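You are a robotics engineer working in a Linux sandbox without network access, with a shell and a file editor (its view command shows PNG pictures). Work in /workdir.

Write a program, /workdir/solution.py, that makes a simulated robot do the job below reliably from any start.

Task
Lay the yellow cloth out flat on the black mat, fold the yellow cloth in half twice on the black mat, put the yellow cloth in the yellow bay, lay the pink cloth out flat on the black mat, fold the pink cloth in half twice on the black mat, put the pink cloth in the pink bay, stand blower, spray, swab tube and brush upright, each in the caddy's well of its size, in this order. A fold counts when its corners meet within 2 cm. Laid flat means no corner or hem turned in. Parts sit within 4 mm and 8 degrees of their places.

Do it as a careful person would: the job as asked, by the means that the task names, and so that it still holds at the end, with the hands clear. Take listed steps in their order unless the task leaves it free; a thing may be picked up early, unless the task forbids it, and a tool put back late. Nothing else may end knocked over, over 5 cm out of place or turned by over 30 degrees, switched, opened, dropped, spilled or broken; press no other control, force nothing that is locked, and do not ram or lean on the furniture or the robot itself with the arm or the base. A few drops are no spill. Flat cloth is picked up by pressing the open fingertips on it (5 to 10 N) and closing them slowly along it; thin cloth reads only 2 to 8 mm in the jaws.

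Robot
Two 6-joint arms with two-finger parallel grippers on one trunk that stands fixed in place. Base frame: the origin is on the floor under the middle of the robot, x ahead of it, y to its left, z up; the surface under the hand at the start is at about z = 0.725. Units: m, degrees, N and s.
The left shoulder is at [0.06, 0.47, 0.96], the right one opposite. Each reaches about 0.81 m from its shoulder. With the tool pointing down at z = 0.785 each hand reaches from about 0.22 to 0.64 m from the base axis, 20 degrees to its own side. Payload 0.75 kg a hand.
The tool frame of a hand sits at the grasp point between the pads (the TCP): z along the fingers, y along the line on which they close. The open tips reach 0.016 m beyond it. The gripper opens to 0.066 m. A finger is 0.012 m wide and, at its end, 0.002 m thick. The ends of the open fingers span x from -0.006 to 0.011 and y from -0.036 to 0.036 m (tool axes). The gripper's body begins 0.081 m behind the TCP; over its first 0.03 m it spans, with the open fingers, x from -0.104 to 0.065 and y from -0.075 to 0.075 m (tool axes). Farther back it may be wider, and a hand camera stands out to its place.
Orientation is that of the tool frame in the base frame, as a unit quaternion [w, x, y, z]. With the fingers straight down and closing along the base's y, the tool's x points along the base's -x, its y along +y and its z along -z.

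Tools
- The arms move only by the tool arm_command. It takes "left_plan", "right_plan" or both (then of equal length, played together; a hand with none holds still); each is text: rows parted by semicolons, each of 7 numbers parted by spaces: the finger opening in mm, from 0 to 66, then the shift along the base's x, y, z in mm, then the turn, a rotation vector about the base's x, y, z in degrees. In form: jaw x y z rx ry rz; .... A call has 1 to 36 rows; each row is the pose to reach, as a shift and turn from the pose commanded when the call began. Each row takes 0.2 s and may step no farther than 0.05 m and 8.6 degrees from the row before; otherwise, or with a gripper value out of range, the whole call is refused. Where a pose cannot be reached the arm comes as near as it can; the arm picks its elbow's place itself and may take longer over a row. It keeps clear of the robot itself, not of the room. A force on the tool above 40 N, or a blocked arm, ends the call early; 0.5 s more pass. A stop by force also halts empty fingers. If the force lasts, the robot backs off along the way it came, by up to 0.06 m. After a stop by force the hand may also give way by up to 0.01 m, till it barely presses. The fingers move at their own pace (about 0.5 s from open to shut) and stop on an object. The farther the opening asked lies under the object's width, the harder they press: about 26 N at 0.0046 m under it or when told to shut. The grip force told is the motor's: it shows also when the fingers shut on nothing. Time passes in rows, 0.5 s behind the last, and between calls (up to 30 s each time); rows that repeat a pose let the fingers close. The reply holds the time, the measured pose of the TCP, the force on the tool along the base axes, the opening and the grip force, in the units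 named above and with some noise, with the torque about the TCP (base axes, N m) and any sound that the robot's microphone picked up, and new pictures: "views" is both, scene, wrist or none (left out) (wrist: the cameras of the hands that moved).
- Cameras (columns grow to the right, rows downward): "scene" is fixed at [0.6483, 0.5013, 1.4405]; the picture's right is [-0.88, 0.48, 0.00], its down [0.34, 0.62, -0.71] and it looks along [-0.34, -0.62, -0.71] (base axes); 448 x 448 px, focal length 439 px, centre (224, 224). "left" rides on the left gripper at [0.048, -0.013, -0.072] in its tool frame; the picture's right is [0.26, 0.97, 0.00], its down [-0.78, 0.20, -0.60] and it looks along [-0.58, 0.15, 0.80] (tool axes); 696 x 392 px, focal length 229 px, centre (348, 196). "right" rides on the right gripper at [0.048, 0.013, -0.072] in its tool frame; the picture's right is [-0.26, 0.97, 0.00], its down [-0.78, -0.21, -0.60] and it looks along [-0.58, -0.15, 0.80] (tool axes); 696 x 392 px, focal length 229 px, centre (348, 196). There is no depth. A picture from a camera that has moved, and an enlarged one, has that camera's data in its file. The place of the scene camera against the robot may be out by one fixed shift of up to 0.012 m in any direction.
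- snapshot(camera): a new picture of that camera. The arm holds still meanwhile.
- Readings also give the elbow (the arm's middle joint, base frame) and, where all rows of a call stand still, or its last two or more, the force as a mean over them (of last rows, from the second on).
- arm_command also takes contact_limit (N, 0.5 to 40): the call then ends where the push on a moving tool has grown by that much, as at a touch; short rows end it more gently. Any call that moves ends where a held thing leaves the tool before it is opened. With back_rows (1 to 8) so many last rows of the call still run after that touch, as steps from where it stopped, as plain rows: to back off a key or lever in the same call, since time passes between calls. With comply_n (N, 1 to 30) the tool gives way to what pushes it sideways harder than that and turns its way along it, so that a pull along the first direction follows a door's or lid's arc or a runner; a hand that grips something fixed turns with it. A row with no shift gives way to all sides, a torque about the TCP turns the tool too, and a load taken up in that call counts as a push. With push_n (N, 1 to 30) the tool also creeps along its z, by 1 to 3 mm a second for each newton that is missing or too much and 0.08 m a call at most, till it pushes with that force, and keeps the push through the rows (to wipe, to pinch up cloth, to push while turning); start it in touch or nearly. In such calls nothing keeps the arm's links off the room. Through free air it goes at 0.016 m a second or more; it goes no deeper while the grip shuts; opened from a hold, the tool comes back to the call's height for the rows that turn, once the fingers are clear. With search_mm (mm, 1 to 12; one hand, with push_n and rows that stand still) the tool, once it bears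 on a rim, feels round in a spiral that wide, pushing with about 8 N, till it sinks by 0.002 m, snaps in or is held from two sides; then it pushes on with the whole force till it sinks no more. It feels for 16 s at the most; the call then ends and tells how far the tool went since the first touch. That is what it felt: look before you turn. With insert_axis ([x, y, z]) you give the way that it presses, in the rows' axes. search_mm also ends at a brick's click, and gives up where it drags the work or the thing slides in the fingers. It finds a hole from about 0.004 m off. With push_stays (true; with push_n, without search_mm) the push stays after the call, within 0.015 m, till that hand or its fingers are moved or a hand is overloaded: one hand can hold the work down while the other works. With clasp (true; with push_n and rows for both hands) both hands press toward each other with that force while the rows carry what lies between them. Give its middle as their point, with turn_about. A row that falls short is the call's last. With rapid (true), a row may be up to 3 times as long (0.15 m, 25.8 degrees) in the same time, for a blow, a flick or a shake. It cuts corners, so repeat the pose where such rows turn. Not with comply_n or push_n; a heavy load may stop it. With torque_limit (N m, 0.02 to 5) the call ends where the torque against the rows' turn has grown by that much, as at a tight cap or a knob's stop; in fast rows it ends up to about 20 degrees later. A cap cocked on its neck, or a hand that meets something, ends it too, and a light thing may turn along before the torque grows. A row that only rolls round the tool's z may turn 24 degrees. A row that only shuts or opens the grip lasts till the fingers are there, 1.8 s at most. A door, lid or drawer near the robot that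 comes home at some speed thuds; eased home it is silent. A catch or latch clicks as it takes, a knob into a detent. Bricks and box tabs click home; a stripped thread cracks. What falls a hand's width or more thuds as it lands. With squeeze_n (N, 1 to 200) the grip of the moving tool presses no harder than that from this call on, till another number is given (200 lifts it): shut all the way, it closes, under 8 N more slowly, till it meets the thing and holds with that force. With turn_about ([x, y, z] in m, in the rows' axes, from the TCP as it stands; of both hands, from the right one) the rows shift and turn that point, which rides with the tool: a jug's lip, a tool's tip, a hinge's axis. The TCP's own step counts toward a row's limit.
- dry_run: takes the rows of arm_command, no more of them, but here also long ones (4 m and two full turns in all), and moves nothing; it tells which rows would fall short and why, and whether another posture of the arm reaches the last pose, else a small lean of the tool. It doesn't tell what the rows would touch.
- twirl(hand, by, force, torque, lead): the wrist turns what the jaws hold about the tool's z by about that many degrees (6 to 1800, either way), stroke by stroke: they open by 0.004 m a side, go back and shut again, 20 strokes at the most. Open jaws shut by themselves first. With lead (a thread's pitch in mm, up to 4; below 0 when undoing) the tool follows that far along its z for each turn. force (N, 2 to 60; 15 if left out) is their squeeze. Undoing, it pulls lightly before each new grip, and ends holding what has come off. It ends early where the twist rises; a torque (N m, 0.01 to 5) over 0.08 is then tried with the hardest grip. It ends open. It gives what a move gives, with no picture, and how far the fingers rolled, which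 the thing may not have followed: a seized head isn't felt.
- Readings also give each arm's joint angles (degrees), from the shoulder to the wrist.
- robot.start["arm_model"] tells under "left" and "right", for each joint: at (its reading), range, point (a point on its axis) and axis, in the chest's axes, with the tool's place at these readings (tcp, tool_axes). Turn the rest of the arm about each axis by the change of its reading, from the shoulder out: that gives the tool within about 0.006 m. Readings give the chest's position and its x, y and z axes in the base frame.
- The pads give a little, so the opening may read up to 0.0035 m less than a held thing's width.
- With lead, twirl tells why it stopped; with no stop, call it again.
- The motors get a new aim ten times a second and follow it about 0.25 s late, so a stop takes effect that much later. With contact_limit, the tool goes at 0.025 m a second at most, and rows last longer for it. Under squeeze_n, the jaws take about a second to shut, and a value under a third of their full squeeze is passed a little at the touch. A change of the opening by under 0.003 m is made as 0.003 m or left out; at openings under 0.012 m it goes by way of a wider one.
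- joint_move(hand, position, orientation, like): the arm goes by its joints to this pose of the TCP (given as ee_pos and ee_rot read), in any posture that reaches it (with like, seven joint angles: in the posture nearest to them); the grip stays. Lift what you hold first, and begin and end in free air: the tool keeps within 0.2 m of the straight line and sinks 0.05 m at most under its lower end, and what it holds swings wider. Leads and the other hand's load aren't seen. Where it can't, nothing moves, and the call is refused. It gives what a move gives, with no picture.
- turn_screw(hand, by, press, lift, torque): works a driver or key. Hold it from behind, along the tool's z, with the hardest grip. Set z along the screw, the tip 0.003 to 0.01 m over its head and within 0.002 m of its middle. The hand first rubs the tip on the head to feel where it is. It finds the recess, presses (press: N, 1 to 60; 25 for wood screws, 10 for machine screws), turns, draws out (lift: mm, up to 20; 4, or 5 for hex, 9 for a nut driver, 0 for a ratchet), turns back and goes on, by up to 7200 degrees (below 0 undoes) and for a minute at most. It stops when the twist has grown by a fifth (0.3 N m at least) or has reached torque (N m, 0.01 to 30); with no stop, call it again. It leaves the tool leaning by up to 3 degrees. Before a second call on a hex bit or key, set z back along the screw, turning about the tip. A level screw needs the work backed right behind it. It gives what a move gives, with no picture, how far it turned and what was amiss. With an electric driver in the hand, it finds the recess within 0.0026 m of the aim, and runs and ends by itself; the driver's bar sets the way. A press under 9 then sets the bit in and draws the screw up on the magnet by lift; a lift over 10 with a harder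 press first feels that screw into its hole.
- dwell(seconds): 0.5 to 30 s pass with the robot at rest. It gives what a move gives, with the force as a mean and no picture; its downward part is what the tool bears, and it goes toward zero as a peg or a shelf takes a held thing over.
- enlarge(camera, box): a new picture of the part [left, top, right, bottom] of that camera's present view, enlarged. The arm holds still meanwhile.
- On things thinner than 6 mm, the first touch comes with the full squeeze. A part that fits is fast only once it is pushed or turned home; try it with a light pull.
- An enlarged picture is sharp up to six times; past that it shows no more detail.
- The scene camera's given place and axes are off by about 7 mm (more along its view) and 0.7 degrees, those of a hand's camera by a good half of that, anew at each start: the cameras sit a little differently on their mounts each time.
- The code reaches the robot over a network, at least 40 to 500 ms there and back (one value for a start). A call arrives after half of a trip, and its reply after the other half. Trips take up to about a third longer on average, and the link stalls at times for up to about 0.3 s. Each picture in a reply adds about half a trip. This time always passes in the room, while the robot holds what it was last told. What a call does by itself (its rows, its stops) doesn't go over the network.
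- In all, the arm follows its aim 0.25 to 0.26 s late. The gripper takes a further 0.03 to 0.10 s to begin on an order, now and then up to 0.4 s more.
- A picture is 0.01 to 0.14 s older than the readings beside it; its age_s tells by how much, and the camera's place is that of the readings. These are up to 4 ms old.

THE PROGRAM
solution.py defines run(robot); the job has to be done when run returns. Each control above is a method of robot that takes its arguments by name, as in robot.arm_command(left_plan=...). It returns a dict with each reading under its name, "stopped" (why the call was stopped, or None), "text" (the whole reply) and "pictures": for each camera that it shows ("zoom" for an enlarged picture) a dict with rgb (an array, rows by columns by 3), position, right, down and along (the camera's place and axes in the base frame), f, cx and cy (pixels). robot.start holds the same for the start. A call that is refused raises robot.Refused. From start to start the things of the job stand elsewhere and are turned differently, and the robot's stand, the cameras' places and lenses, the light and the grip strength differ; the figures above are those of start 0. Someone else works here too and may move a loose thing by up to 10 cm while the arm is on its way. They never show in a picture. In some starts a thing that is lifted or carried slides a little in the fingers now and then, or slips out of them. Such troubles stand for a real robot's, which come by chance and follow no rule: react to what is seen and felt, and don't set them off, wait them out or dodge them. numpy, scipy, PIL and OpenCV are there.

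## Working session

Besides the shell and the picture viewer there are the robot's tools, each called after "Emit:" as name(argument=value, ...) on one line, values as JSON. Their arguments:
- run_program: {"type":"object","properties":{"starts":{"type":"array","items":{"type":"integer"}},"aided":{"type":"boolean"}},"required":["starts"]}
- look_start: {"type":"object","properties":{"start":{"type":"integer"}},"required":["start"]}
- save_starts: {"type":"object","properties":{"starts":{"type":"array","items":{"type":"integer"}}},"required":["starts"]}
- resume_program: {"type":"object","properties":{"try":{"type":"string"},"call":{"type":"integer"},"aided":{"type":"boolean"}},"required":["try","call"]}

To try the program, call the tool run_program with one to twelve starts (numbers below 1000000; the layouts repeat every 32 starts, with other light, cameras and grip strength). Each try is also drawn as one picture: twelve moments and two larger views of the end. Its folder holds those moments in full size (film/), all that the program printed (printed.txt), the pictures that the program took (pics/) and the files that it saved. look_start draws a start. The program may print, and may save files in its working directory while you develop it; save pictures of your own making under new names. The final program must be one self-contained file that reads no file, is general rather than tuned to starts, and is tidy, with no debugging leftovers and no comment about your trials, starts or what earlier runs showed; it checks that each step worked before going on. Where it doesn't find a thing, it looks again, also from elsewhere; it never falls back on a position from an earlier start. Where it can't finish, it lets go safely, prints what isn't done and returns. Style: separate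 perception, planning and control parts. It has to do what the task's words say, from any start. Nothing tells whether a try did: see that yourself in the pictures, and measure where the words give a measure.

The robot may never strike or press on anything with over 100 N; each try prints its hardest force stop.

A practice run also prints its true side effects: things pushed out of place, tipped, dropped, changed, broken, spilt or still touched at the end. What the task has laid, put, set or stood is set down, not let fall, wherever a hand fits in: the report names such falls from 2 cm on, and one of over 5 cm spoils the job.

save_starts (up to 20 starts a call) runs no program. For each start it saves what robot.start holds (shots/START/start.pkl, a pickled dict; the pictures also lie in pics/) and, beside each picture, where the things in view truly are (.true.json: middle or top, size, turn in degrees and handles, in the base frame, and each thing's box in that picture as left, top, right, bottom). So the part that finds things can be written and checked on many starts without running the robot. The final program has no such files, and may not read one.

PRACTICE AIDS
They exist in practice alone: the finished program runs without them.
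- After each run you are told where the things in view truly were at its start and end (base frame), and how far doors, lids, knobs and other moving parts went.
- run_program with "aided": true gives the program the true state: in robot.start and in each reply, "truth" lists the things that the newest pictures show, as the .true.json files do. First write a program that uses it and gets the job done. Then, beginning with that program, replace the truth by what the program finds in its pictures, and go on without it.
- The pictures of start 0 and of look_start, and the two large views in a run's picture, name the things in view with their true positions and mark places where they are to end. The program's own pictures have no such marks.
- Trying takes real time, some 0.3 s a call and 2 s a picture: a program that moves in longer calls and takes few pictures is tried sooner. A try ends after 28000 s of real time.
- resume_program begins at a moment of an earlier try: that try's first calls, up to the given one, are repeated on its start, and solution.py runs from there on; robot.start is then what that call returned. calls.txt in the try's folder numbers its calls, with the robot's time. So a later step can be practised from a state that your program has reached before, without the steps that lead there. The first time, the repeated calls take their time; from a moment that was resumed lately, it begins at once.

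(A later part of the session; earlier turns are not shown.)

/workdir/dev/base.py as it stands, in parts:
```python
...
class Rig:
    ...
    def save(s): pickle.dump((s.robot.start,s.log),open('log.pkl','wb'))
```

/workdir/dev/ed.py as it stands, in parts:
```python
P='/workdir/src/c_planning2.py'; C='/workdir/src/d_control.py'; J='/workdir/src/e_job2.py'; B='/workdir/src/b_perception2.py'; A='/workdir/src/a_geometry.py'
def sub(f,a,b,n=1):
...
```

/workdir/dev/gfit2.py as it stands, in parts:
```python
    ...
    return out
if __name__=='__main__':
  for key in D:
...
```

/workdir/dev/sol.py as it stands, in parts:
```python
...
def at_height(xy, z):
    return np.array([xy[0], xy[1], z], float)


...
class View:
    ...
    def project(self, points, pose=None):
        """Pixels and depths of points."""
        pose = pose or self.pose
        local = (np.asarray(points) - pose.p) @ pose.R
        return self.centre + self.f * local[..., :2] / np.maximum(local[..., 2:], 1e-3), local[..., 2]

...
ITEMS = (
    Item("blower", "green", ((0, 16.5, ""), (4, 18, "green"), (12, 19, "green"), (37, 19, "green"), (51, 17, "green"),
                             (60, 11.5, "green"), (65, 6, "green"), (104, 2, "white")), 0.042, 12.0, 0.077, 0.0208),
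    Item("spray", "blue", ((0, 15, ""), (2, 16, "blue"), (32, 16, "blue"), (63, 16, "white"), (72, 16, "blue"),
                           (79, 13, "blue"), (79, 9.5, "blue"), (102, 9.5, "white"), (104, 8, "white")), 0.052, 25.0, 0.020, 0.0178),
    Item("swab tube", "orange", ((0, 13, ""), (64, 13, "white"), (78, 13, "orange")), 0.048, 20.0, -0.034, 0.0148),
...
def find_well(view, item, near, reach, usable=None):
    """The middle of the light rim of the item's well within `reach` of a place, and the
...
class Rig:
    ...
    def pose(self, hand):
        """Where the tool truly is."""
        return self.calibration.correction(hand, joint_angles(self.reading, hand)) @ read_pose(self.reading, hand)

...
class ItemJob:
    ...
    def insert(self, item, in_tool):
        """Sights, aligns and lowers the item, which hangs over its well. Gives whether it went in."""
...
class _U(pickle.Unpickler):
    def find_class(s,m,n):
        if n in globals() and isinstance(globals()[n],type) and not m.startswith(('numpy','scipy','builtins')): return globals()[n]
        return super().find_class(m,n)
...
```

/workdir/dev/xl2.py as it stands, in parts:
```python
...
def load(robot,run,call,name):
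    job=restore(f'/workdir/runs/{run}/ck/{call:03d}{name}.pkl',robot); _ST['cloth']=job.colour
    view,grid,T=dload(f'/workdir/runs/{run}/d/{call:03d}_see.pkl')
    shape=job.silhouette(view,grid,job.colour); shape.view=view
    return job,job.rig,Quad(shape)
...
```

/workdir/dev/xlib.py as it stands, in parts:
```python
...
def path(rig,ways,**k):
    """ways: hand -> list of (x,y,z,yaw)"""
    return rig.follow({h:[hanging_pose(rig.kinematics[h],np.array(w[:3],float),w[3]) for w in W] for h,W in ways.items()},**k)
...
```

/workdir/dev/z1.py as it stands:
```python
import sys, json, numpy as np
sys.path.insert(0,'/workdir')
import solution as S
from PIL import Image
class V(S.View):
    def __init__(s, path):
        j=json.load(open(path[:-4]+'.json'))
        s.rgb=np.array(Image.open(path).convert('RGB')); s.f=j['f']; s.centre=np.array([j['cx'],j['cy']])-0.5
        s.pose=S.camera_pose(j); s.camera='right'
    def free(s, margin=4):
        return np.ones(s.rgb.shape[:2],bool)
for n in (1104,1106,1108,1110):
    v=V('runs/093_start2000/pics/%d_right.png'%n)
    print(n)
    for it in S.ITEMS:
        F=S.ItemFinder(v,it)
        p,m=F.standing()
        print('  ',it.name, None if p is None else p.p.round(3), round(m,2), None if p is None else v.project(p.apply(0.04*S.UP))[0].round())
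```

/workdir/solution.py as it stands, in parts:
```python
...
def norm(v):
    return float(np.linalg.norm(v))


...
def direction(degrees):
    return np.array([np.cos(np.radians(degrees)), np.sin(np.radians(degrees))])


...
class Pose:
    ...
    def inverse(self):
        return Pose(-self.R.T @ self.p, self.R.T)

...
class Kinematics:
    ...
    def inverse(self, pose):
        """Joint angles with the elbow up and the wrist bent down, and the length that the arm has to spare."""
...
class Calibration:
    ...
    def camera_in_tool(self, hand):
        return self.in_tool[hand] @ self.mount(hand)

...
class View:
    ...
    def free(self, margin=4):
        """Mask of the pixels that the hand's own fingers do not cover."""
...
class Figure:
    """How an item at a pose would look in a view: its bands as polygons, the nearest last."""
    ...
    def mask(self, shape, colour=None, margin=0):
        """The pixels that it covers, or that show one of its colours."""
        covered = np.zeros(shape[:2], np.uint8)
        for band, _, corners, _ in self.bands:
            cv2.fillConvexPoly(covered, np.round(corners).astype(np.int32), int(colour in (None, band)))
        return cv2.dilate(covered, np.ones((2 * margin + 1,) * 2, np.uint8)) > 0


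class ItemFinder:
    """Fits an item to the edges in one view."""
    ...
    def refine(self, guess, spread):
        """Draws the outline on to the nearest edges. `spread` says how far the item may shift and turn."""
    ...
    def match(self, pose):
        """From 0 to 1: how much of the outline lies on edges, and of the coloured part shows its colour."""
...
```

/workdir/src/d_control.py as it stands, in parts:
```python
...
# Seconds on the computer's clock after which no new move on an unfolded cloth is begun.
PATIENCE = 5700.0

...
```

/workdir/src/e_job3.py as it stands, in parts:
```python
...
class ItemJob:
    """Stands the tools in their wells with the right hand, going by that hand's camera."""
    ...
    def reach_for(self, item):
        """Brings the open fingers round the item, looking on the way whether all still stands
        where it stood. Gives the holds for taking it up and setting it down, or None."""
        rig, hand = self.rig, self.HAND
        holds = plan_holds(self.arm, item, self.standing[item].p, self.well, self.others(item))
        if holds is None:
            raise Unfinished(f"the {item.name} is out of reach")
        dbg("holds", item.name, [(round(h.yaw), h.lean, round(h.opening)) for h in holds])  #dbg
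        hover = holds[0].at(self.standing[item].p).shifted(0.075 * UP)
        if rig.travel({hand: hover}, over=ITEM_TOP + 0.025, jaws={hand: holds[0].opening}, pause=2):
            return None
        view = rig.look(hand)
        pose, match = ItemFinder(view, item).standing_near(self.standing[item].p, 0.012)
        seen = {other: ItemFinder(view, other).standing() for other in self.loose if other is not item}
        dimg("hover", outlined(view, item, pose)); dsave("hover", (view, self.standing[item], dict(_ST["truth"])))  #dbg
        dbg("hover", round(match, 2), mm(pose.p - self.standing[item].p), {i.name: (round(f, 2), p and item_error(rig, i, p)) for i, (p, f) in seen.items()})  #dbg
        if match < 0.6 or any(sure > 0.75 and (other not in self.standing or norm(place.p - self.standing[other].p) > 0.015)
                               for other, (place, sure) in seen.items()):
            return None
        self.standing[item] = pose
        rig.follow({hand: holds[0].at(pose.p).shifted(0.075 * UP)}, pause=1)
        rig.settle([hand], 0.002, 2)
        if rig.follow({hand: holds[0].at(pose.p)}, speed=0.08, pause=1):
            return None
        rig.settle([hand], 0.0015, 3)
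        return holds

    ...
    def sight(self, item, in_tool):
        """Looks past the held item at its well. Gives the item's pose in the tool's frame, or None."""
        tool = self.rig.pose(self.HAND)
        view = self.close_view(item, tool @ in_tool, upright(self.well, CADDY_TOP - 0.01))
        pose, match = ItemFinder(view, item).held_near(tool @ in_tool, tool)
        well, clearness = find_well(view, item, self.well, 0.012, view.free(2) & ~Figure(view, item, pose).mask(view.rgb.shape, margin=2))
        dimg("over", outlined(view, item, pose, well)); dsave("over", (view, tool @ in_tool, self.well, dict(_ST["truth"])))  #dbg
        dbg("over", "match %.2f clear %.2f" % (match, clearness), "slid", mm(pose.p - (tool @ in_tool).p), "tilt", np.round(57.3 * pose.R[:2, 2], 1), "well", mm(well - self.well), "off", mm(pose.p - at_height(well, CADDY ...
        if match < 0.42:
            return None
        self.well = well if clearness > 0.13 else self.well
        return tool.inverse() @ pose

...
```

View /workdir/dev/last2000b.png

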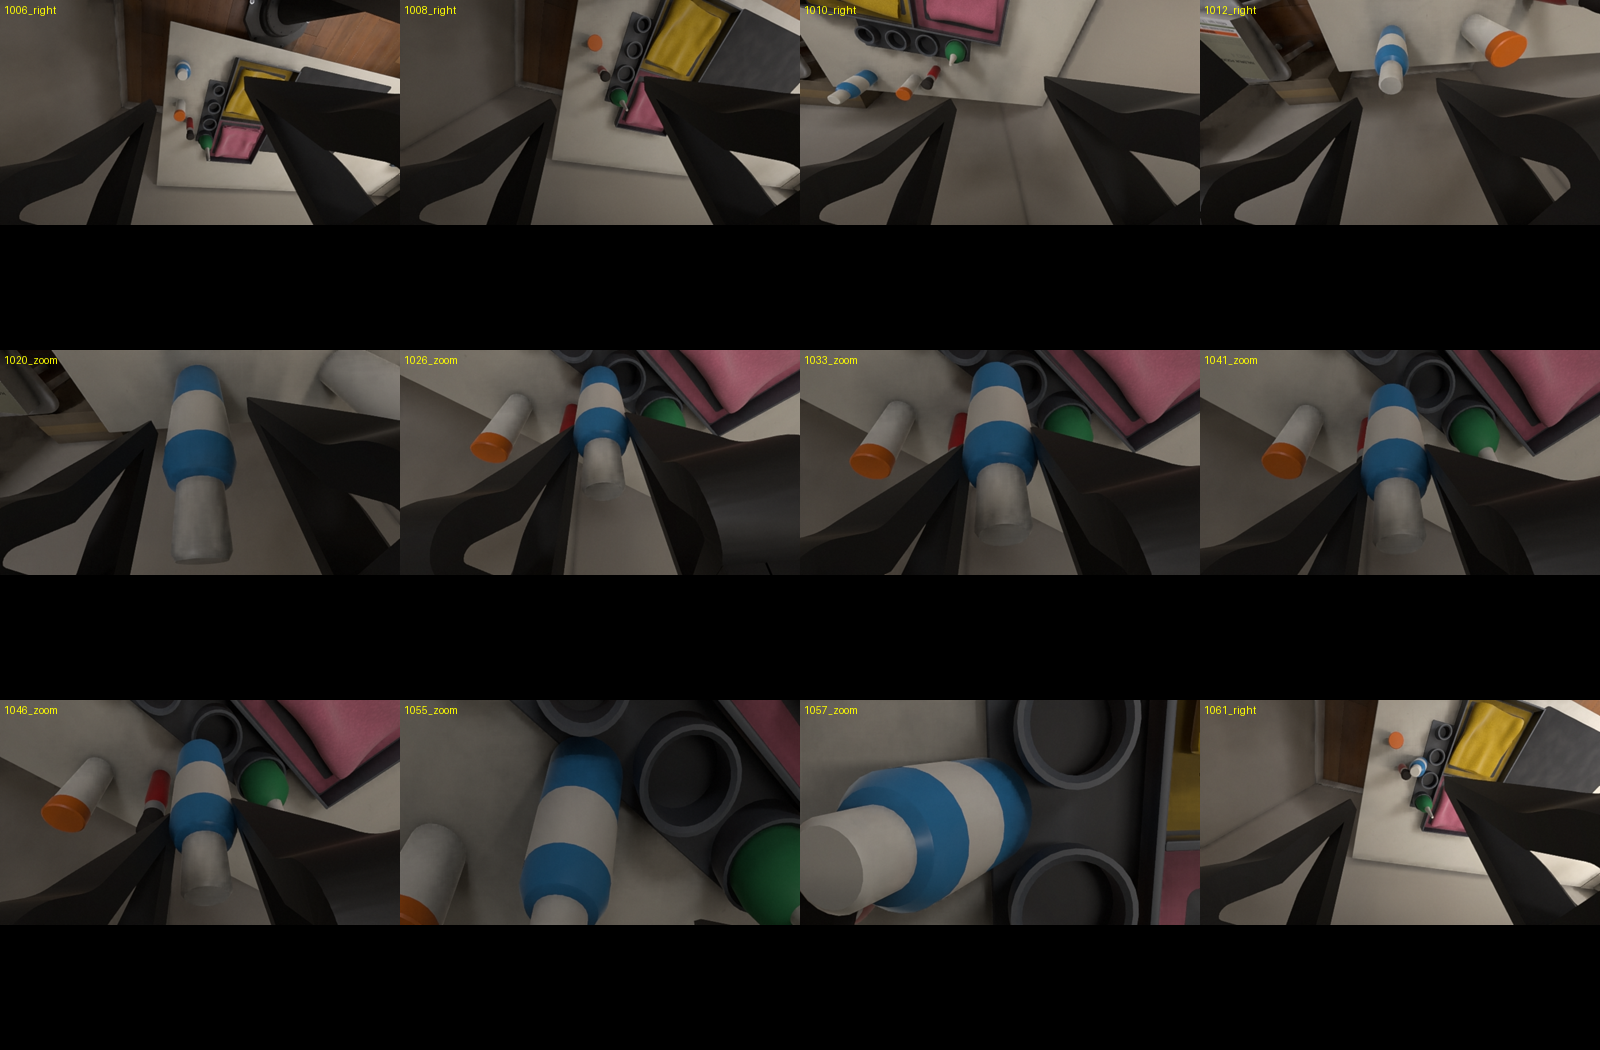

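```bash
cd /workdir; ls runs/*/ | grep -c over; ls runs/*/*over*.pkl 2>/dev/null | wc -l;  ls runs/*/*over*.pkl | tail -3; grep -n "def dsave" -A10 dev/dbg.py; grep -n "def item_truth" -A14 dev/dbg.py; cat dev/sol.py | head -30
cat > dev/z2.py <<'E'
import sys, json, numpy as np, cv2
sys.path.insert(0,'/workdir')
import solution as S
from PIL import Image
exec(open('dev/z1.py').read().split("for n in")[0])
it=S.ITEMS[1]
for n in ('1006_right','1008_right','1010_right'):
    v=V('runs/093_start2000/pics/%s.png'%n)
    w,c=S.find_well(v,it,np.array([0.515,-0.49,0]),0.12); print(n,w.round(4),round(c,2))
for n in ('1026_zoom','1033_zoom','1041_zoom','1046_zoom','1055_zoom'):
    v=V('runs/093_start2000/pics/%s.png'%n)
    w,c=S.find_well(v,it,np.array([0.515,-0.485,0]),0.028); print(n,v.pose.p.round(4),w.round(4),round(c,2), v.project(S.at_height(w,S.CADDY_TOP))[0].round(), v.rgb.shape)
E
python3 dev/z2.py
```

```text
0
0
9:def dsave(name,obj):
10-    os.makedirs('d',exist_ok=True); pickle.dump(obj,open(f"d/{_ST['n']:03d}_{name}.pkl",'wb'))
11-def _truth(r):
12-    T=r.get('truth')
13-    if isinstance(T,dict): T=T.get('things',[])
14-    for t in T or []: _ST['truth'][t['name']]=t
15-def truth(n): return _ST['truth'].get(n)
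16-class Tap:
17-    def __init__(s,robot): s._r=robot; s.start=robot.start; s.Refused=robot.Refused; _truth(robot.start)
18-    def __getattr__(s,n):
19-        f=getattr(s._r,n)
92:def item_truth(item):
93-    t=truth(ITEM_NAMES[item.name]); c=truth('cleaning caddy')
94-    if not t or not c: return None
95-    a=c['yaw']+90; d=about_z(-a)@(np.array(t['centre'])-c['centre'])+[-item.well_x,-0.026-WELL_ROW,0]
96-    return 'true',mm(d[:2]),'foot',mm(t['foot_top_z'][0]),'tilt',t['tilt']
97-def item_error(rig,item,pose,well=None):
98-    t=truth(ITEM_NAMES[item.name]); c=truth('cleaning caddy')
99-    if not t or not c: return None
100-    if well is not None: return item_truth(item)
101-    C=rig.calibration.place('caddy'); p=C.apply(about_z(-c['yaw']-90)@(np.array(t['centre'])-c['centre'])+[0,-0.026,0])
102-    return np.round(1000*(pose.p-p)[:2]).astype(int).tolist()
103-def outlined(view,item,pose,well=None):
104-    im=np.clip(view.rgb*1.4,0,255).astype(np.uint8).copy()
105-    if pose is not None:
106-        for p in view.project(pose.apply(Figure(view,item,pose).edges()[0]))[0]: cv2.circle(im,tuple(int(round(v)) for v in np.clip(p,-1e4,1e4)),1,(255,255,0),-1)
"""Lays out, folds and stows two cloths, then stands four tools in the caddy's wells.

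Parts: geometry and kinematics, perception, planning, control, and the job itself.
All places are in the base frame (m), corrected by a calibration that the program
makes at the start from the outlines of the mat and the bays.
"""
import itertools
import re
import time
from dataclasses import dataclass, field, replace

import cv2
import numpy as np
from scipy import ndimage
from scipy.optimize import least_squares
from scipy.spatial.transform import Rotation

HANDS = ("left", "right")

# Sizes of the things of the job.
TABLE_Z = 0.725
MAT_Z = 0.727
MAT_SIZE = np.array([0.3085, 0.3285])
TABLE_EDGE = -0.18
CLOTH_Z = 0.729
BAY_Z = 0.7295
BAY_PITCH = 0.168
BAY_FRAME_INSIDE = 0.135
CADDY_BOX = np.array([[-0.17, -0.138], [0.17, 0.086]])
CADDY_TOP = 0.753
1006_right [ 0.489 -0.471] 0.71
1008_right [ 0.49  -0.474] 0.78
1010_right [ 0.488 -0.484] 0.82
1026_zoom [ 0.4572 -0.4406  0.8947] [ 0.511  -0.4666] 0.6 [389.  55.] (392, 696, 3)
1033_zoom [ 0.4502 -0.4338  0.9181] [ 0.5098 -0.4674] 0.5 [385.  64.] (392, 696, 3)
1041_zoom [ 0.4508 -0.4523  0.9194] [ 0.5094 -0.4658] 0.82 [400.  66.] (392, 696, 3)
1046_zoom [ 0.4657 -0.4454  0.9166] [ 0.5094 -0.467 ] 0.66 [377.  68.] (392, 696, 3)
1055_zoom [ 0.4425 -0.4597  0.9418] [ 0.5082 -0.4654] 0.93 [505. 145.] (392, 696, 3)ls: cannot access 'runs/*/*over*.pkl': No such file or directory
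```

```bash
cd /workdir; python3 - <<'E'
from PIL import Image, ImageDraw
import glob, json, numpy as np
W=Image.new('RGB',(1600,1200))
k=0
for s in range(2000,2012):
    if s in (2002,2009): continue
    fs=sorted(glob.glob('runs/093_start%d/pics/*.png'%s), key=lambda s:int(s.split('/')[-1].split('_')[0]))
    print(s,[f.split('/')[-1][:-4] for f in fs if 'right' in f][-22:])
E
grep -n "def stowed_face" -A40 solution.py; grep -n "def is_whole" -A14 solution.py; grep -n "^class Packet" -A75 solution.py
```

```text
2000 ['1010_right', '1012_right', '1059_right', '1061_right', '1063_right', '1065_right', '1071_right', '1073_right', '1075_right', '1077_right', '1082_right', '1084_right', '1086_right', '1088_right', '1093_right', '1095_right', '1097_right', '1099_right', '1104_right', '1106_right', '1108_right', '1110_right']
2001 ['201_right', '383_right', '601_right', '804_right', '915_right', '1071_right', '1108_right', '1110_right', '1112_right', '1114_right', '1140_right', '1142_right', '1144_right', '1146_right', '1172_right', '1174_right', '1176_right', '1178_right', '1202_right', '1204_right', '1206_right', '1208_right']
2003 ['728_right', '752_right', '754_right', '756_right', '758_right', '760_right', '762_right', '764_right', '789_right', '791_right', '793_right', '795_right', '797_right', '799_right', '801_right', '826_right', '829_right', '831_right', '833_right', '835_right', '837_right', '839_right']
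2004 ['018_right', '021_right', '023_right', '284_right', '496_right', '642_right', '677_right', '679_right', '681_right', '683_right', '706_right', '708_right', '710_right', '712_right', '736_right', '738_right', '740_right', '742_right', '766_right', '768_right', '770_right', '772_right']
2005 ['016_right', '019_right', '021_right', '024_right', '329_right', '518_right', '568_right', '570_right', '572_right', '574_right', '599_right', '601_right', '603_right', '605_right', '625_right', '627_right', '629_right', '631_right', '654_right', '656_right', '658_right', '660_right']
2006 ['019_right', '022_right', '024_right', '210_right', '402_right', '630_right', '695_right', '697_right', '699_right', '701_right', '723_right', '725_right', '727_right', '729_right', '755_right', '757_right', '759_right', '761_right', '783_right', '785_right', '787_right', '789_right']
2007 ['022_right', '024_right', '282_right', '444_right', '954_right', '1285_right', '1334_right', '1336_right', '1338_right', '1340_right', '1364_right', '1366_right', '1368_right', '1370_right', '1392_right', '1394_right', '1396_right', '1399_right', '1420_right', '1422_right', '1424_right', '1426_right']
2008 ['022_right', '024_right', '027_right', '312_right', '499_right', '781_right', '819_right', '821_right', '823_right', '825_right', '854_right', '856_right', '858_right', '860_right', '885_right', '888_right', '890_right', '892_right', '915_right', '917_right', '919_right', '921_right']
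2010 ['020_right', '023_right', '331_right', '534_right', '691_right', '848_right', '910_right', '912_right', '915_right', '917_right', '939_right', '941_right', '943_right', '945_right', '971_right', '973_right', '975_right', '977_right', '998_right', '1000_right', '1002_right', '1004_right']
2011 ['019_right', '022_right', '024_right', '234_right', '429_right', '751_right', '800_right', '802_right', '804_right', '806_right', '828_right', '830_right', '832_right', '834_right', '864_right', '866_right', '868_right', '870_right', '893_right', '895_right', '897_right', '899_right']
743:def stowed_face(view, colour, bay, caddy):
744-    """The top face of a folded cloth that fills its bay and lies nowhere on the walls, or None."""
745-    axes = caddy.R[:2, :2].T
746-    square = np.array([(x, y) for x, y in itertools.product(np.linspace(-1, 1, 21), repeat=2) if max(abs(x), abs(y)) == 1]) @ axes
747-    if shows_colour(view, colour, bay + 0.035 * square, BAY_Z) < 0.9 or shows_colour(view, colour, bay + 0.09 * square, CADDY_TOP) > 0.03:
748-        return None
749-    return top_face(view, bay, axes, BAY_Z + 0.0065)
750-
751-
752-def heap_in_bay(view, colour, bay):
753-    """The place in a bay that lies deepest inside the colour, or None if only its frame shows."""
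754-    grid = Grid(bay - 0.066, bay + 0.066, 0.001)
755-    strength, known = grid.sample(view, colour_strength(view.rgb, colour), BAY_Z + 0.005)
756-    depth = ndimage.distance_transform_edt(np.pad((strength > 0.12) & known, 1))[1:-1, 1:-1] * grid.step
757-    return grid.places(np.unravel_index(depth.argmax(), depth.shape)) if depth.max() > 0.02 else None
758-
759-
760-@dataclass
761-class Lack:
762-    """A place on the rim of an open cloth where so much of it seems turned in. The lower the
763-    rank, the surer it is that this side, and not the opposite one, is at fault."""
764-
765-    point: np.ndarray
766-    outward: np.ndarray
767-    depth: float
768-    rank: int = 0
769-    shadow: float = 0.0
770-
771-    @property
772-    def is_curable(self):
773-        """Whether a stroke may turn it out: it shows on top, or is too small to be a tuck underneath."""
774-        return self.depth > 0.009 and (self.shadow > 0.05 or self.depth < (0.02 if self.rank else 0.036))
775-
776-
777-def find_lacks(sheet):
778-    """Where a nearly open cloth falls short of its full square: blunt corners, and both ends
779-    of each line across it that is too short."""
780-    shape, lacks = sheet.shape, []
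781-    for corner, blunt in zip(sheet.corners, sheet.blunts):
782-        index = int(np.linalg.norm(shape.rim - corner, axis=1).argmin())
783-        outward = -shape.inward(index, 8)
698:def is_whole(face, leeway):
699-    """Whether that face is a full quarter of the cloth."""
700-    return (-0.0045 - leeway < shortfall_of(face) < 0.0112 + leeway
701-            and bool(np.all(np.abs(side_lengths(face)[::2] - CLOTH_SIDE / 2) < 0.0135 + leeway)))
702-
703-
704-class Strip(Quad):
705-    """A cloth that lies folded once on the mat, its hems toward the robot."""
706-
707-    def is_neat(self, leeway):
708-        """Whether its corners are together."""
709-        errors = np.abs(self.lengths.reshape(2, 2) - [CLOTH_SIDE / 2, CLOTH_SIDE + 0.002])
710-        return (np.all(errors < np.array([0.011, 0.013]) + leeway)
711-                and self.blunt < 0.013 + leeway and max(self.dent, self.bulge) < 0.011 + leeway)
712-
720:class Packet(Quad):
721-    """A cloth that lies folded twice on the mat, its four corners at the near left."""
722-
723-    def __init__(self, shape):
724-        super().__init__(shape)
725-        self.face = top_face(shape.view, self.centre, [self.inward(3), self.inward(0)], MAT_Z + 0.005)
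726-
727-    def is_compact(self, leeway):
728-        """Whether no layer sticks out, and none is tucked in, which would dent the outline."""
729-        return self.face is not None and self.lengths.max() < 0.141 + leeway and self.dent < 0.0043 + leeway / 2
730-
731-    def is_neat(self, leeway):
732-        """Whether, besides, the top layer is of full size and reaches to the open corner."""
733-        return (self.is_compact(leeway) and is_whole(self.face, leeway) and self.blunts[3] < 0.0095 + leeway
734-                and norm(self.corners[3] - self.face[3]) < 0.0195 + leeway)
735-
736-
737-def shows_colour(view, colour, places, z):
738-    """The share of these places at which the view shows the colour."""
739-    pixels = view.project(np.insert(places, 2, z, axis=1))[0]
740-    return float(np.mean(ndimage.map_coordinates(colour_strength(view.rgb, colour), pixels.T[::-1], order=1) > 0.12))
741-
742-
743-def stowed_face(view, colour, bay, caddy):
744-    """The top face of a folded cloth that fills its bay and lies nowhere on the walls, or None."""
745-    axes = caddy.R[:2, :2].T
746-    square = np.array([(x, y) for x, y in itertools.product(np.linspace(-1, 1, 21), repeat=2) if max(abs(x), abs(y)) == 1]) @ axes
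747-    if shows_colour(view, colour, bay + 0.035 * square, BAY_Z) < 0.9 or shows_colour(view, colour, bay + 0.09 * square, CADDY_TOP) > 0.03:
748-        return None
749-    return top_face(view, bay, axes, BAY_Z + 0.0065)
750-
751-
752-def heap_in_bay(view, colour, bay):
753-    """The place in a bay that lies deepest inside the colour, or None if only its frame shows."""
754-    grid = Grid(bay - 0.066, bay + 0.066, 0.001)
755-    strength, known = grid.sample(view, colour_strength(view.rgb, colour), BAY_Z + 0.005)
756-    depth = ndimage.distance_transform_edt(np.pad((strength > 0.12) & known, 1))[1:-1, 1:-1] * grid.step
757-    return grid.places(np.unravel_index(depth.argmax(), depth.shape)) if depth.max() > 0.02 else None
758-
759-
760-@dataclass
761-class Lack:
762-    """A place on the rim of an open cloth where so much of it seems turned in. The lower the
763-    rank, the surer it is that this side, and not the opposite one, is at fault."""
764-
765-    point: np.ndarray
766-    outward: np.ndarray
767-    depth: float
768-    rank: int = 0
769-    shadow: float = 0.0
770-
771-    @property
772-    def is_curable(self):
773-        """Whether a stroke may turn it out: it shows on top, or is too small to be a tuck underneath."""
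774-        return self.depth > 0.009 and (self.shadow > 0.05 or self.depth < (0.02 if self.rank else 0.036))
775-
776-
777-def find_lacks(sheet):
778-    """Where a nearly open cloth falls short of its full square: blunt corners, and both ends
779-    of each line across it that is too short."""
780-    shape, lacks = sheet.shape, []
781-    for corner, blunt in zip(sheet.corners, sheet.blunts):
782-        index = int(np.linalg.norm(shape.rim - corner, axis=1).argmin())
783-        outward = -shape.inward(index, 8)
784-        lacks.append(Lack(shape.rim[index], outward, 1.5 * blunt, 0, shape.shadow_near(shape.rim[index] - 0.015 * outward, 0.025)))
785-    for side in range(4):
786-        inward, opposite = sheet.inward(side), (side + 2) % 4
787-        runs, depths = ((shape.rim - sheet.corners[side]) @ way for way in (unit(sheet.sides[side]), inward))
788-        for run in np.linspace(0.017, sheet.lengths[side] - 0.017, 9):
789-            line = np.flatnonzero(np.abs(runs - run) < 0.004)
790-            if len(line):
791-                first, last = line[depths[line].argmin()], line[depths[line].argmax()]
792-                dent_opposite = max(0.0, (shape.rim[last] - sheet.corners[opposite]) @ sheet.inward(opposite))
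793-                depth = CLOTH_SIDE - (depths[last] - depths[first]) - dent_opposite
794-                here, there = (shape.shadow_near(shape.rim[end] + way * inward, 0.025) for end, way in ((first, 0.015), (last, -0.015)))
795-                lacks.append(Lack(shape.rim[first], -inward, depth, 0 if depths[first] > 0.005 else 1 if here > there else 2, here))
```

```bash
cd /workdir; ls runs/*/d/*_over.pkl 2>/dev/null | wc -l; grep -h "over match" runs/0[789]*/dbg.txt | sed 's/.*clear \([0-9.-]*\).*/\1/' | sort -n | awk '{a[NR]=$1} END{print NR; for(i=1;i<=25;i++) printf "%s ",a[i]; print ""; for(q=1;q<10;q++) printf "%s ",a[int(NR*q/10)]; print ""}'
cat dev/pk.py | head -20
cat > dev/z3.py <<'E'
import sys, json, numpy as np, cv2, glob, pickle
sys.path.insert(0,'/workdir')
import solution as S
from multiprocessing import Pool
class U(pickle.Unpickler):
    def find_class(s,m,n):
        if hasattr(S,n) and not m.startswith(('numpy','scipy','builtins')): return getattr(S,n)
        return super().find_class(m,n)
def job(f):
    try:
        view,pose,well,truth=U(open(f,'rb')).load()
        best=max(S.ITEMS,key=lambda it:S.ItemFinder(view,it).match(S.ItemFinder(view,it).refine(pose,np.array([3,3,4,40,40,0])/1000)))
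        F=S.ItemFinder(view,best); p=F.refine(pose,np.array([3,3,4,40,40,0])/1000)
        us=view.free(2)&~S.Figure(view,best,p).mask(view.rgb.shape,margin=2)
        w,c=S.find_well(view,best,well,0.012,us)
        w2,c2=S.find_well(view,best,well,0.028,us)
        w3,c3=S.find_well(view,best,well,0.11,us)
        rng=np.random.default_rng(len(f)); fake=[]
        for a in range(0,360,60):
            fake.append(S.find_well(view,best,well+0.024*S.direction(a),0.012,us)[1])
        return f,best.name,c,c2,S.norm(w2-w),c3,S.norm(w3-w),max(fake),np.median(fake)
    except Exception as e:
        return f,repr(e)
if __name__=='__main__':
    fs=sorted(glob.glob('runs/*/d/*_over.pkl'))[-120:]
    with Pool(8) as P: R=P.map(job,fs)
    for r in R:
        print(r[0][5:],r[1],*['%.3f'%x for x in r[2:]])
E
timeout 100 python3 dev/z3.py > dev/z3.txt; sort -k3,3 dev/z3.txt | awk '{print}' | cut -c1-110 | head -130
```

```text
157
116
0.12 0.18 0.19 0.22 0.23 0.26 0.26 0.26 0.27 0.28 0.30 0.33 0.34 0.35 0.35 0.37 0.39 0.40 0.40 0.41 0.41 0.41 0.41 0.41 0.42 
0.30 0.41 0.44 0.45 0.48 0.50 0.58 0.64 0.68 
"""pk.py scale cols RUN:name:index ... : pick debug pictures"""
import cv2,glob,numpy as np,sys
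s=float(sys.argv[1]); cols=int(sys.argv[2]); ims=[]
for a in sys.argv[3:]:
    r,n,k=(a.split(':')+[''])[:3]; fs=sorted(glob.glob(f'/workdir/runs/{r}/d/*{n}*.png')) if not n.startswith('pics') else sorted(glob.glob(f'/workdir/runs/{r}/{n}*.png'))
    for f in (fs if k=='' else [fs[int(i)] for i in k.split(',') if -len(fs)<=int(i)<len(fs)]):
        im=cv2.resize(cv2.imread(f),None,fx=s,fy=s,interpolation=cv2.INTER_AREA); cv2.putText(im,f.split('start')[1].replace('/d/',' ')[:-4],(2,12),0,0.45,(0,255,255),1); ims.append(im)
H,W=max(i.shape[0] for i in ims),max(i.shape[1] for i in ims); ims=[np.pad(i,((0,H-i.shape[0]),(0,W-i.shape[1]),(0,0))) for i in ims]
while len(ims)%cols: ims.append(ims[0]*0)
cv2.imwrite('/workdir/view/a.png',np.vstack([np.hstack(ims[i:i+cols]) for i in range(0,len(ims),cols)]))
087_start1212/d/756_over.pkl blower 0.131 0.131 0.000 0.141 0.000 0.081 0.053
087_start1210/d/720_over.pkl blower 0.142 0.142 0.000 0.162 0.059 0.091 0.047
087_start1212/d/721_over.pkl blower 0.213 0.213 0.000 0.208 0.000 0.086 0.059
087_start1212/d/793_over.pkl blower 0.218 0.218 0.000 0.213 0.000 0.092 0.051
087_start1205/d/781_over.pkl blower 0.257 0.257 0.000 0.283 0.000 0.093 0.055
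087_start1212/d/724_over.pkl blower 0.262 0.262 0.000 0.264 0.001 0.113 0.054
087_start1212/d/759_over.pkl blower 0.263 0.263 0.000 0.260 0.000 0.109 0.052
087_start1208/d/785_over.pkl blower 0.273 0.273 0.000 0.256 0.000 0.123 0.088
091_start1505/d/517_over.pkl blower 0.315 0.315 0.000 0.316 0.000 0.110 0.077
087_start1212/d/796_over.pkl blower 0.336 0.336 0.000 0.329 0.001 0.142 0.066
087_start1213/d/746_over.pkl spray 0.354 0.354 0.000 0.344 0.000 0.159 0.077
087_start1213/d/717_over.pkl blower 0.373 0.373 0.000 0.380 0.000 0.112 0.089
087_start1212/d/790_over.pkl blower 0.393 0.393 0.000 0.380 0.000 0.115 0.065
091_start1503/d/375_over.pkl blower 0.393 0.393 0.000 0.368 0.000 0.104 0.072
091_start1501/d/426_over.pkl spray 0.399 0.399 0.000 0.383 0.001 0.120 0.087
091_start1511/d/476_over.pkl blower 0.403 0.403 0.000 0.397 0.000 0.111 0.084
087_start1212/d/718_over.pkl blower 0.405 0.405 0.000 0.400 0.000 0.121 0.078
087_start1204/d/719_over.pkl blower 0.407 0.407 0.000 0.397 0.000 0.114 0.060
091_start1501/d/398_over.pkl blower 0.408 0.408 0.000 0.407 0.000 0.109 0.072
087_start1205/d/817_over.pkl spray 0.413 0.413 0.000 0.417 0.000 0.133 0.084
087_start1209/d/674_over.pkl blower 0.420 0.420 0.000 0.389 0.001 0.101 0.068
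091_start1508/d/474_over.pkl blower 0.421 0.421 0.000 0.426 0.000 0.112 0.102
087_start1210/d/717_over.pkl blower 0.424 0.424 0.000 0.410 0.001 0.118 0.081
091_start1506/d/387_over.pkl blower 0.426 0.426 0.000 0.395 0.001 0.144 0.068
087_start1212/d/753_over.pkl blower 0.429 0.429 0.000 0.418 0.000 0.125 0.070
087_start1205/d/784_over.pkl blower 0.431 0.431 0.000 0.417 0.000 0.130 0.083
087_start1204/d/752_over.pkl spray 0.436 0.436 0.000 0.421 0.001 0.150 0.098
087_start1207/d/790_over.pkl blower 0.436 0.436 0.000 0.426 0.000 0.120 0.084
091_start1510/d/441_over.pkl blower 0.436 0.436 0.000 0.413 0.000 0.117 0.082
048_start8/d/063_over.pkl blower 0.438 0.438 0.000 0.429 0.000 0.129 0.075
091_start1509/d/467_over.pkl blower 0.438 0.438 0.000 0.437 0.000 0.095 0.089
087_start1212/d/727_over.pkl blower 0.441 0.441 0.000 0.417 0.001 0.135 0.094
087_start1212/d/762_over.pkl blower 0.443 0.443 0.000 0.416 0.000 0.131 0.093
087_start1212/d/799_over.pkl blower 0.450 0.450 0.000 0.425 0.001 0.126 0.092
091_start1503/d/402_over.pkl spray 0.450 0.450 0.000 0.429 0.000 0.127 0.088
091_start1504/d/510_over.pkl spray 0.450 0.450 0.000 0.425 0.001 0.139 0.103
091_start1507/d/470_over.pkl blower 0.450 0.450 0.000 0.439 0.000 0.106 0.093
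087_start1209/d/705_over.pkl spray 0.451 0.451 0.000 0.449 0.000 0.099 0.089
087_start1215/d/735_over.pkl blower 0.451 0.451 0.000 0.440 0.001 0.110 0.073
087_start1208/d/813_over.pkl spray 0.455 0.455 0.000 0.424 0.001 0.143 0.089
091_start1500/d/471_over.pkl spray 0.456 0.456 0.000 0.440 0.000 0.140 0.100
091_start1506/d/417_over.pkl spray 0.456 0.456 0.000 0.436 0.000 0.142 0.103
087_start1206/d/788_over.pkl blower 0.458 0.458 0.000 0.445 0.000 0.119 0.082
087_start1214/d/757_over.pkl blower 0.461 0.461 0.000 0.451 0.001 0.097 0.078
087_start1211/d/787_over.pkl blower 0.463 0.463 0.000 0.459 0.000 0.106 0.084
087_start1207/d/821_over.pkl spray 0.471 0.471 0.000 0.462 0.001 0.140 0.095
091_start1502/d/515_over.pkl spray 0.471 0.471 0.000 0.456 0.000 0.132 0.097
091_start1500/d/441_over.pkl blower 0.473 0.473 0.000 0.471 0.000 0.125 0.076
091_start1502/d/482_over.pkl blower 0.473 0.473 0.000 0.458 0.000 0.098 0.073
091_start1505/d/543_over.pkl spray 0.473 0.473 0.000 0.454 0.000 0.140 0.106
091_start1508/d/501_over.pkl spray 0.482 0.482 0.000 0.469 0.000 0.127 0.102
087_start1210/d/751_over.pkl spray 0.485 0.485 0.000 0.457 0.000 0.140 0.093
048_start8/d/090_over.pkl spray 0.487 0.487 0.000 0.466 0.000 0.167 0.113
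091_start1507/d/500_over.pkl spray 0.488 0.488 0.000 0.469 0.001 0.123 0.088
087_start1211/d/815_over.pkl spray 0.489 0.489 0.000 0.477 0.000 0.134 0.094
091_start1510/d/471_over.pkl spray 0.489 0.489 0.000 0.484 0.000 0.141 0.105
087_start1214/d/788_over.pkl spray 0.490 0.490 0.000 0.480 0.000 0.130 0.109
087_start1215/d/765_over.pkl spray 0.490 0.490 0.000 0.483 0.000 0.141 0.100
091_start1504/d/481_over.pkl blower 0.502 0.502 0.000 0.484 0.001 0.131 0.091
091_start1511/d/504_over.pkl spray 0.502 0.502 0.000 0.494 0.000 0.192 0.124
087_start1205/d/778_over.pkl blower 0.504 0.504 0.000 0.496 0.000 0.131 0.099
087_start1205/d/787_over.pkl blower 0.504 0.504 0.000 0.486 0.000 0.133 0.085
091_start1506/d/474_over.pkl brush 0.515 0.515 0.000 0.500 0.000 0.192 0.149
087_start1206/d/817_over.pkl spray 0.543 0.543 0.000 0.524 0.000 0.162 0.112
091_start1509/d/497_over.pkl spray 0.563 0.563 0.000 0.541 0.000 0.157 0.109
087_start1207/d/881_over.pkl brush 0.578 0.578 0.000 0.557 0.001 0.253 0.146
087_start1204/d/810_over.pkl brush 0.582 0.582 0.000 0.577 0.000 0.192 0.124
087_start1208/d/874_over.pkl brush 0.606 0.606 0.000 0.603 0.000 0.224 0.149
087_start1214/d/849_over.pkl brush 0.633 0.633 0.000 0.610 0.001 0.250 0.148
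091_start1500/d/531_over.pkl brush 0.638 0.638 0.000 0.617 0.001 0.251 0.168
087_start1213/d/809_over.pkl brush 0.641 0.641 0.000 0.632 0.000 0.201 0.151
087_start1204/d/807_over.pkl brush 0.644 0.644 0.000 0.623 0.001 0.242 0.156
091_start1503/d/467_over.pkl brush 0.660 0.660 0.000 0.641 0.000 0.232 0.145
087_start1211/d/874_over.pkl brush 0.666 0.666 0.000 0.642 0.001 0.247 0.174
087_start1210/d/816_over.pkl brush 0.667 0.667 0.000 0.664 0.000 0.272 0.157
087_start1206/d/877_over.pkl brush 0.670 0.670 0.000 0.663 0.000 0.244 0.144
087_start1205/d/875_over.pkl brush 0.679 0.679 0.000 0.664 0.000 0.262 0.149
091_start1504/d/569_over.pkl brush 0.680 0.680 0.000 0.674 0.000 0.249 0.142
091_start1509/d/555_over.pkl brush 0.683 0.683 0.000 0.664 0.000 0.250 0.145
048_start8/d/150_over.pkl brush 0.693 0.693 0.000 0.659 0.001 0.239 0.171
091_start1511/d/561_over.pkl brush 0.694 0.694 0.000 0.682 0.000 0.243 0.165
091_start1510/d/528_over.pkl brush 0.696 0.696 0.000 0.684 0.000 0.251 0.145
091_start1507/d/559_over.pkl brush 0.698 0.698 0.000 0.681 0.000 0.198 0.179
091_start1501/d/525_over.pkl brush 0.699 0.699 0.000 0.688 0.000 0.246 0.170
091_start1502/d/579_over.pkl brush 0.710 0.710 0.000 0.706 0.000 0.241 0.145
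087_start1215/d/828_over.pkl brush 0.719 0.719 0.000 0.694 0.001 0.256 0.167
091_start1505/d/602_over.pkl brush 0.721 0.721 0.000 0.698 0.000 0.255 0.173
091_start1508/d/560_over.pkl brush 0.758 0.758 0.000 0.757 0.000 0.251 0.166
048_start8/d/121_over.pkl swab tube 0.664 0.666 0.000 0.640 0.001 0.194 0.121
087_start1204/d/780_over.pkl swab tube 0.500 0.501 0.000 0.481 0.000 0.162 0.113
087_start1205/d/844_over.pkl swab tube 0.514 0.515 0.000 0.512 0.000 0.179 0.117
087_start1206/d/846_over.pkl swab tube 0.583 0.582 0.000 0.556 0.001 0.167 0.133
087_start1207/d/850_over.pkl swab tube 0.657 0.659 0.000 0.637 0.000 0.161 0.126
087_start1208/d/842_over.pkl swab tube 0.533 0.534 0.000 0.512 0.000 0.151 0.116
087_start1209/d/735_over.pkl swab tube 0.709 0.710 0.000 0.701 0.000 0.189 0.132
087_start1209/d/738_over.pkl swab tube 0.492 0.494 0.000 0.487 0.000 0.162 0.098
087_start1209/d/741_over.pkl swab tube 0.531 0.532 0.000 0.526 0.000 0.176 0.138
087_start1209/d/744_over.pkl swab tube 0.713 0.715 0.000 0.694 0.000 0.194 0.134
087_start1210/d/781_over.pkl swab tube 0.527 0.527 0.000 0.515 0.000 0.184 0.120
087_start1210/d/784_over.pkl swab tube 0.346 0.345 0.000 0.342 0.000 0.112 0.095
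087_start1211/d/843_over.pkl swab tube 0.591 0.592 0.000 0.568 0.001 0.171 0.132
087_start1213/d/779_over.pkl swab tube 0.340 0.339 0.000 0.340 0.000 0.131 0.069
087_start1214/d/821_over.pkl swab tube 0.613 0.614 0.000 0.599 0.000 0.155 0.123
087_start1215/d/797_over.pkl swab tube 0.869 0.867 0.000 0.844 0.000 0.279 0.205
091_start1500/d/502_over.pkl swab tube 0.661 0.663 0.000 0.656 0.000 0.182 0.117
091_start1501/d/453_over.pkl swab tube 0.506 0.506 0.000 0.491 0.000 0.150 0.119
091_start1501/d/460_over.pkl swab tube 0.362 0.364 0.000 0.365 0.000 0.128 0.093
091_start1501/d/465_over.pkl swab tube 0.458 0.458 0.000 0.450 0.000 0.162 0.120
091_start1501/d/470_over.pkl swab tube 0.671 0.672 0.000 0.666 0.000 0.206 0.160
091_start1501/d/495_over.pkl swab tube 0.449 0.449 0.000 0.443 0.000 0.152 0.105
091_start1502/d/547_over.pkl swab tube 0.653 0.654 0.000 0.646 0.000 0.186 0.131
091_start1503/d/437_over.pkl swab tube 0.841 0.837 0.000 0.812 0.001 0.275 0.219
091_start1504/d/539_over.pkl swab tube 0.615 0.617 0.000 0.605 0.000 0.177 0.128
091_start1505/d/572_over.pkl swab tube 0.576 0.576 0.000 0.563 0.000 0.243 0.167
091_start1506/d/445_over.pkl swab tube 0.617 0.615 0.000 0.591 0.001 0.236 0.136
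091_start1507/d/529_over.pkl swab tube 0.494 0.494 0.000 0.482 0.000 0.156 0.132
091_start1508/d/529_over.pkl swab tube 0.632 0.633 0.000 0.607 0.001 0.167 0.139
091_start1509/d/524_over.pkl swab tube 0.548 0.549 0.000 0.535 0.000 0.163 0.120
091_start1510/d/498_over.pkl swab tube 0.536 0.536 0.000 0.520 0.000 0.166 0.119
091_start1511/d/534_over.pkl swab tube 0.681 0.682 0.000 0.661 0.000 0.188 0.139
```

```bash
cd /workdir; python3 - <<'E'
p='src/e_job3.py'; s=open(p).read()
old='''        """Looks past the held item at its well. Gives the item's pose in the tool's frame, or None."""
'''
new='''        """Looks past the held item at its well. Gives the item's pose in the tool's frame, or None
        if the item is not recognised or the well is no longer beneath it."""
'''
assert old in s; s=s.replace(old,new)
old='''        well, clearness = find_well(view, item, self.well, 0.012, view.free(2) & ~Figure(view, item, pose).mask(view.rgb.shape, margin=2))
'''
new='''        usable = view.free(2) & ~Figure(view, item, pose).mask(view.rgb.shape, margin=2)
        well, clearness = find_well(view, item, self.well, 0.012, usable)
        elsewhere, plainness = find_well(view, item, self.well, 0.11, usable)
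        if plainness > max(0.3, clearness) and norm(elsewhere - well) > 0.004:
            self.well = elsewhere
            return None
'''
assert old in s; s=s.replace(old,new)
old='''        rig, hand = self.rig, self.HAND
        for attempt in range(4):
            if attempt:
'''
new='''        rig, hand, surveyed = self.rig, self.HAND, self.well
        for attempt in range(4):
            if norm(self.well - surveyed) > 0.035:
                return False
            if attempt:
'''
assert old in s; s=s.replace(old,new)
open(p,'w').write(s)
p='src/d_control.py'; s=open(p).read()
s=s.replace('PATIENCE = 5700.0','PATIENCE = 22000.0'); open(p,'w').write(s)
E
python3 dev/build.py final; python3 dev/chk.py; diff dev/solution_093.py solution.py
cat > dev/z4.py <<'E'
import sys, numpy as np, glob, types
sys.path.insert(0,'/workdir'); sys.path.insert(0,'/workdir/dev')
import solution as S
from z3 import U
from multiprocessing import Pool
def job(f):
    view,pose,well,truth=U(open(f,'rb')).load()
    item=max(S.ITEMS,key=lambda it:S.ItemFinder(view,it).match(S.ItemFinder(view,it).refine(pose,np.array([3,3,4,40,40,0])/1000)))
    tool=view.pose @ view.calibration.camera_in_tool('right').inverse()
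    out=[]
    for off in (0.0,0.022,0.07):
        J=S.ItemJob.__new__(S.ItemJob)
        J.rig=types.SimpleNamespace(pose=lambda h: tool); J.close_view=lambda *a: view
        J.well=well+off*S.direction(37*len(truth)+hash(f)%360)
        r=J.sight(item,tool.inverse()@pose)
        out.append((r is not None, J.well))
    return item.name,[o[0] for o in out],[S.norm(o[1]-out[0][1]) for o in out]
if __name__=='__main__':
    fs=sorted(glob.glob('runs/*/d/*_over.pkl'))[-120:]
    with Pool(8) as P: R=P.map(job,fs)
    print('unmoved accepted',sum(r[1][0] for r in R),len(R))
    for k in (1,2): print('moved',k,'noticed and refound',sum((not r[1][k]) and r[2][k]<0.002 for r in R),'went on wrongly',sum(r[1][k] for r in R),[r[0] for r in R if r[1][k]])
E
timeout 120 python3 dev/z4.py
```

```text
unused []
2683 lines; longest 148 ; suspicious ['open(', 'open(', 'open(']
1776c1776
< PATIENCE = 5700.0
---
> PATIENCE = 22000.0
2544c2544,2545
<         """Looks past the held item at its well. Gives the item's pose in the tool's frame, or None."""
---
>         """Looks past the held item at its well. Gives the item's pose in the tool's frame, or None
>         if the item is not recognised or the well is no longer beneath it."""
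2548c2549,2554
<         well, clearness = find_well(view, item, self.well, 0.012, view.free(2) & ~Figure(view, item, pose).mask(view.rgb.shape, margin=2))
---
>         usable = view.free(2) & ~Figure(view, item, pose).mask(view.rgb.shape, margin=2)
>         well, clearness = find_well(view, item, self.well, 0.012, usable)
>         elsewhere, plainness = find_well(view, item, self.well, 0.11, usable)
>         if plainness > max(0.3, clearness) and norm(elsewhere - well) > 0.004:
>             self.well = elsewhere
>             return None
2586c2592
<         rig, hand = self.rig, self.HAND
---
>         rig, hand, surveyed = self.rig, self.HAND, self.well
2587a2594,2595
>             if norm(self.well - surveyed) > 0.035:
>                 return False
unmoved accepted 119 120
moved 1 noticed and refound 110 went on wrongly 10 ['blower', 'blower', 'blower', 'blower', 'blower', 'blower', 'blower', 'blower', 'swab tube', 'blower']
moved 2 noticed and refound 110 went on wrongly 10 ['blower', 'blower', 'blower', 'blower', 'blower', 'blower', 'blower', 'blower', 'swab tube', 'blower']
```

```bash
cd /workdir; python3 - <<'E'
from PIL import Image, ImageDraw
import glob
def num(s): return int(s.split('/')[-1].split('_')[0])
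rows=[]
for s,last in ((2001,1108),(2006,695),(2005,329)):
    fs=[f for f in sorted(glob.glob('runs/093_start%d/pics/*.png'%s), key=num) if num(f)<last]
    print(s,[f.split('/')[-1][:-4] for f in fs][-22:]); print(open('runs/093_start%d/printed.txt'%s).read())
E
```

```text
2001 ['753_zoom', '755_zoom', '768_zoom', '793_zoom', '804_right', '809_zoom', '826_zoom', '851_zoom', '875_zoom', '903_zoom', '915_right', '921_zoom', '940_zoom', '962_zoom', '984_zoom', '1006_zoom', '1008_zoom', '1035_zoom', '1058_zoom', '1071_right', '1090_zoom', '1106_zoom']
Done: find the mat and the caddy.
Done: fold and stow the yellow cloth.
The pink cloth is not neat after the second fold.
The pink cloth is not neat after the second fold.
The pink cloth is not neat after the second fold.
The pink cloth is not neat after the second fold.
Done: fold and stow the pink cloth.
Done: stand the blower in its well.
Done: stand the spray in its well.
Done: stand the swab tube in its well.
Done: stand the brush in its well.

2006 ['364_zoom', '388_zoom', '402_right', '425_zoom', '441_zoom', '450_zoom', '462_zoom', '464_scene', '466_zoom', '483_zoom', '507_zoom', '534_zoom', '553_zoom', '582_zoom', '584_zoom', '594_zoom', '617_zoom', '630_right', '652_zoom', '669_zoom', '679_zoom', '693_zoom']
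Done: find the mat and the caddy.
The yellow cloth is not neat after the second fold.
Done: fold and stow the yellow cloth.
Done: fold and stow the pink cloth.
Done: stand the blower in its well.
Done: stand the spray in its well.
Done: stand the swab tube in its well.
Done: stand the brush in its well.

2005 ['035_left', '037_left', '039_left', '042_left', '044_left', '047_left', '051_scene', '053_zoom', '083_zoom', '106_zoom', '123_zoom', '145_zoom', '163_zoom', '191_zoom', '215_zoom', '238_zoom', '262_zoom', '285_zoom', '287_zoom', '289_zoom', '315_zoom', '317_zoom']
Done: find the mat and the caddy.
Done: fold and stow the yellow cloth.
Done: fold and stow the pink cloth.
Done: stand the blower in its well.
Done: stand the spray in its well.
Done: stand the swab tube in its well.
Done: stand the brush in its well.
```

```bash
cd /workdir; ls runs/093_start2005/pics | grep png | sort -n | awk -F_ '$1>280 && $1<400' | tr '\n' ' '; python3 - <<'E'
from PIL import Image, ImageDraw
import glob, numpy as np
def num(s): return int(s.split('/')[-1].split('_')[0])
L=[(2001,1006),(2001,1008),(2001,1058),(2001,1090),(2001,1106)]
f5=[num(f) for f in sorted(glob.glob('runs/093_start2005/pics/*zoom.png'),key=num) if 285<=num(f)<400]
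L+=[(2005,n) for n in f5[:7]]
L+=[(2006,n) for n in (364,388,425,441,450,462,617,693)]
W=Image.new('RGB',(2000,1600))
for i,(s,n) in enumerate(L):
    g=glob.glob('runs/093_start%d/pics/%03d_*.png'%(s,n))[0]
    im=Image.open(g).convert('RGB'); w,h=im.size
    im=im.crop((w//2-245,0,w//2+245,h)).resize((400,320))
    im=Image.fromarray(np.clip(np.array(im)*1.3,0,255).astype(np.uint8))
    ImageDraw.Draw(im).text((4,4),'%d %d'%(s,n),fill=(0,255,255))
    W.paste(im,((i%5)*400,(i//5)*320))
W.crop((0,0,2000,1280)).save('dev/false.png')
E
```

```text
285_zoom.png 287_zoom.png 289_zoom.png 315_zoom.png 317_zoom.png 329_right.png 349_zoom.png 357_zoom.png 375_zoom.png 387_zoom.png 389_scene.png 391_zoom.png 
```

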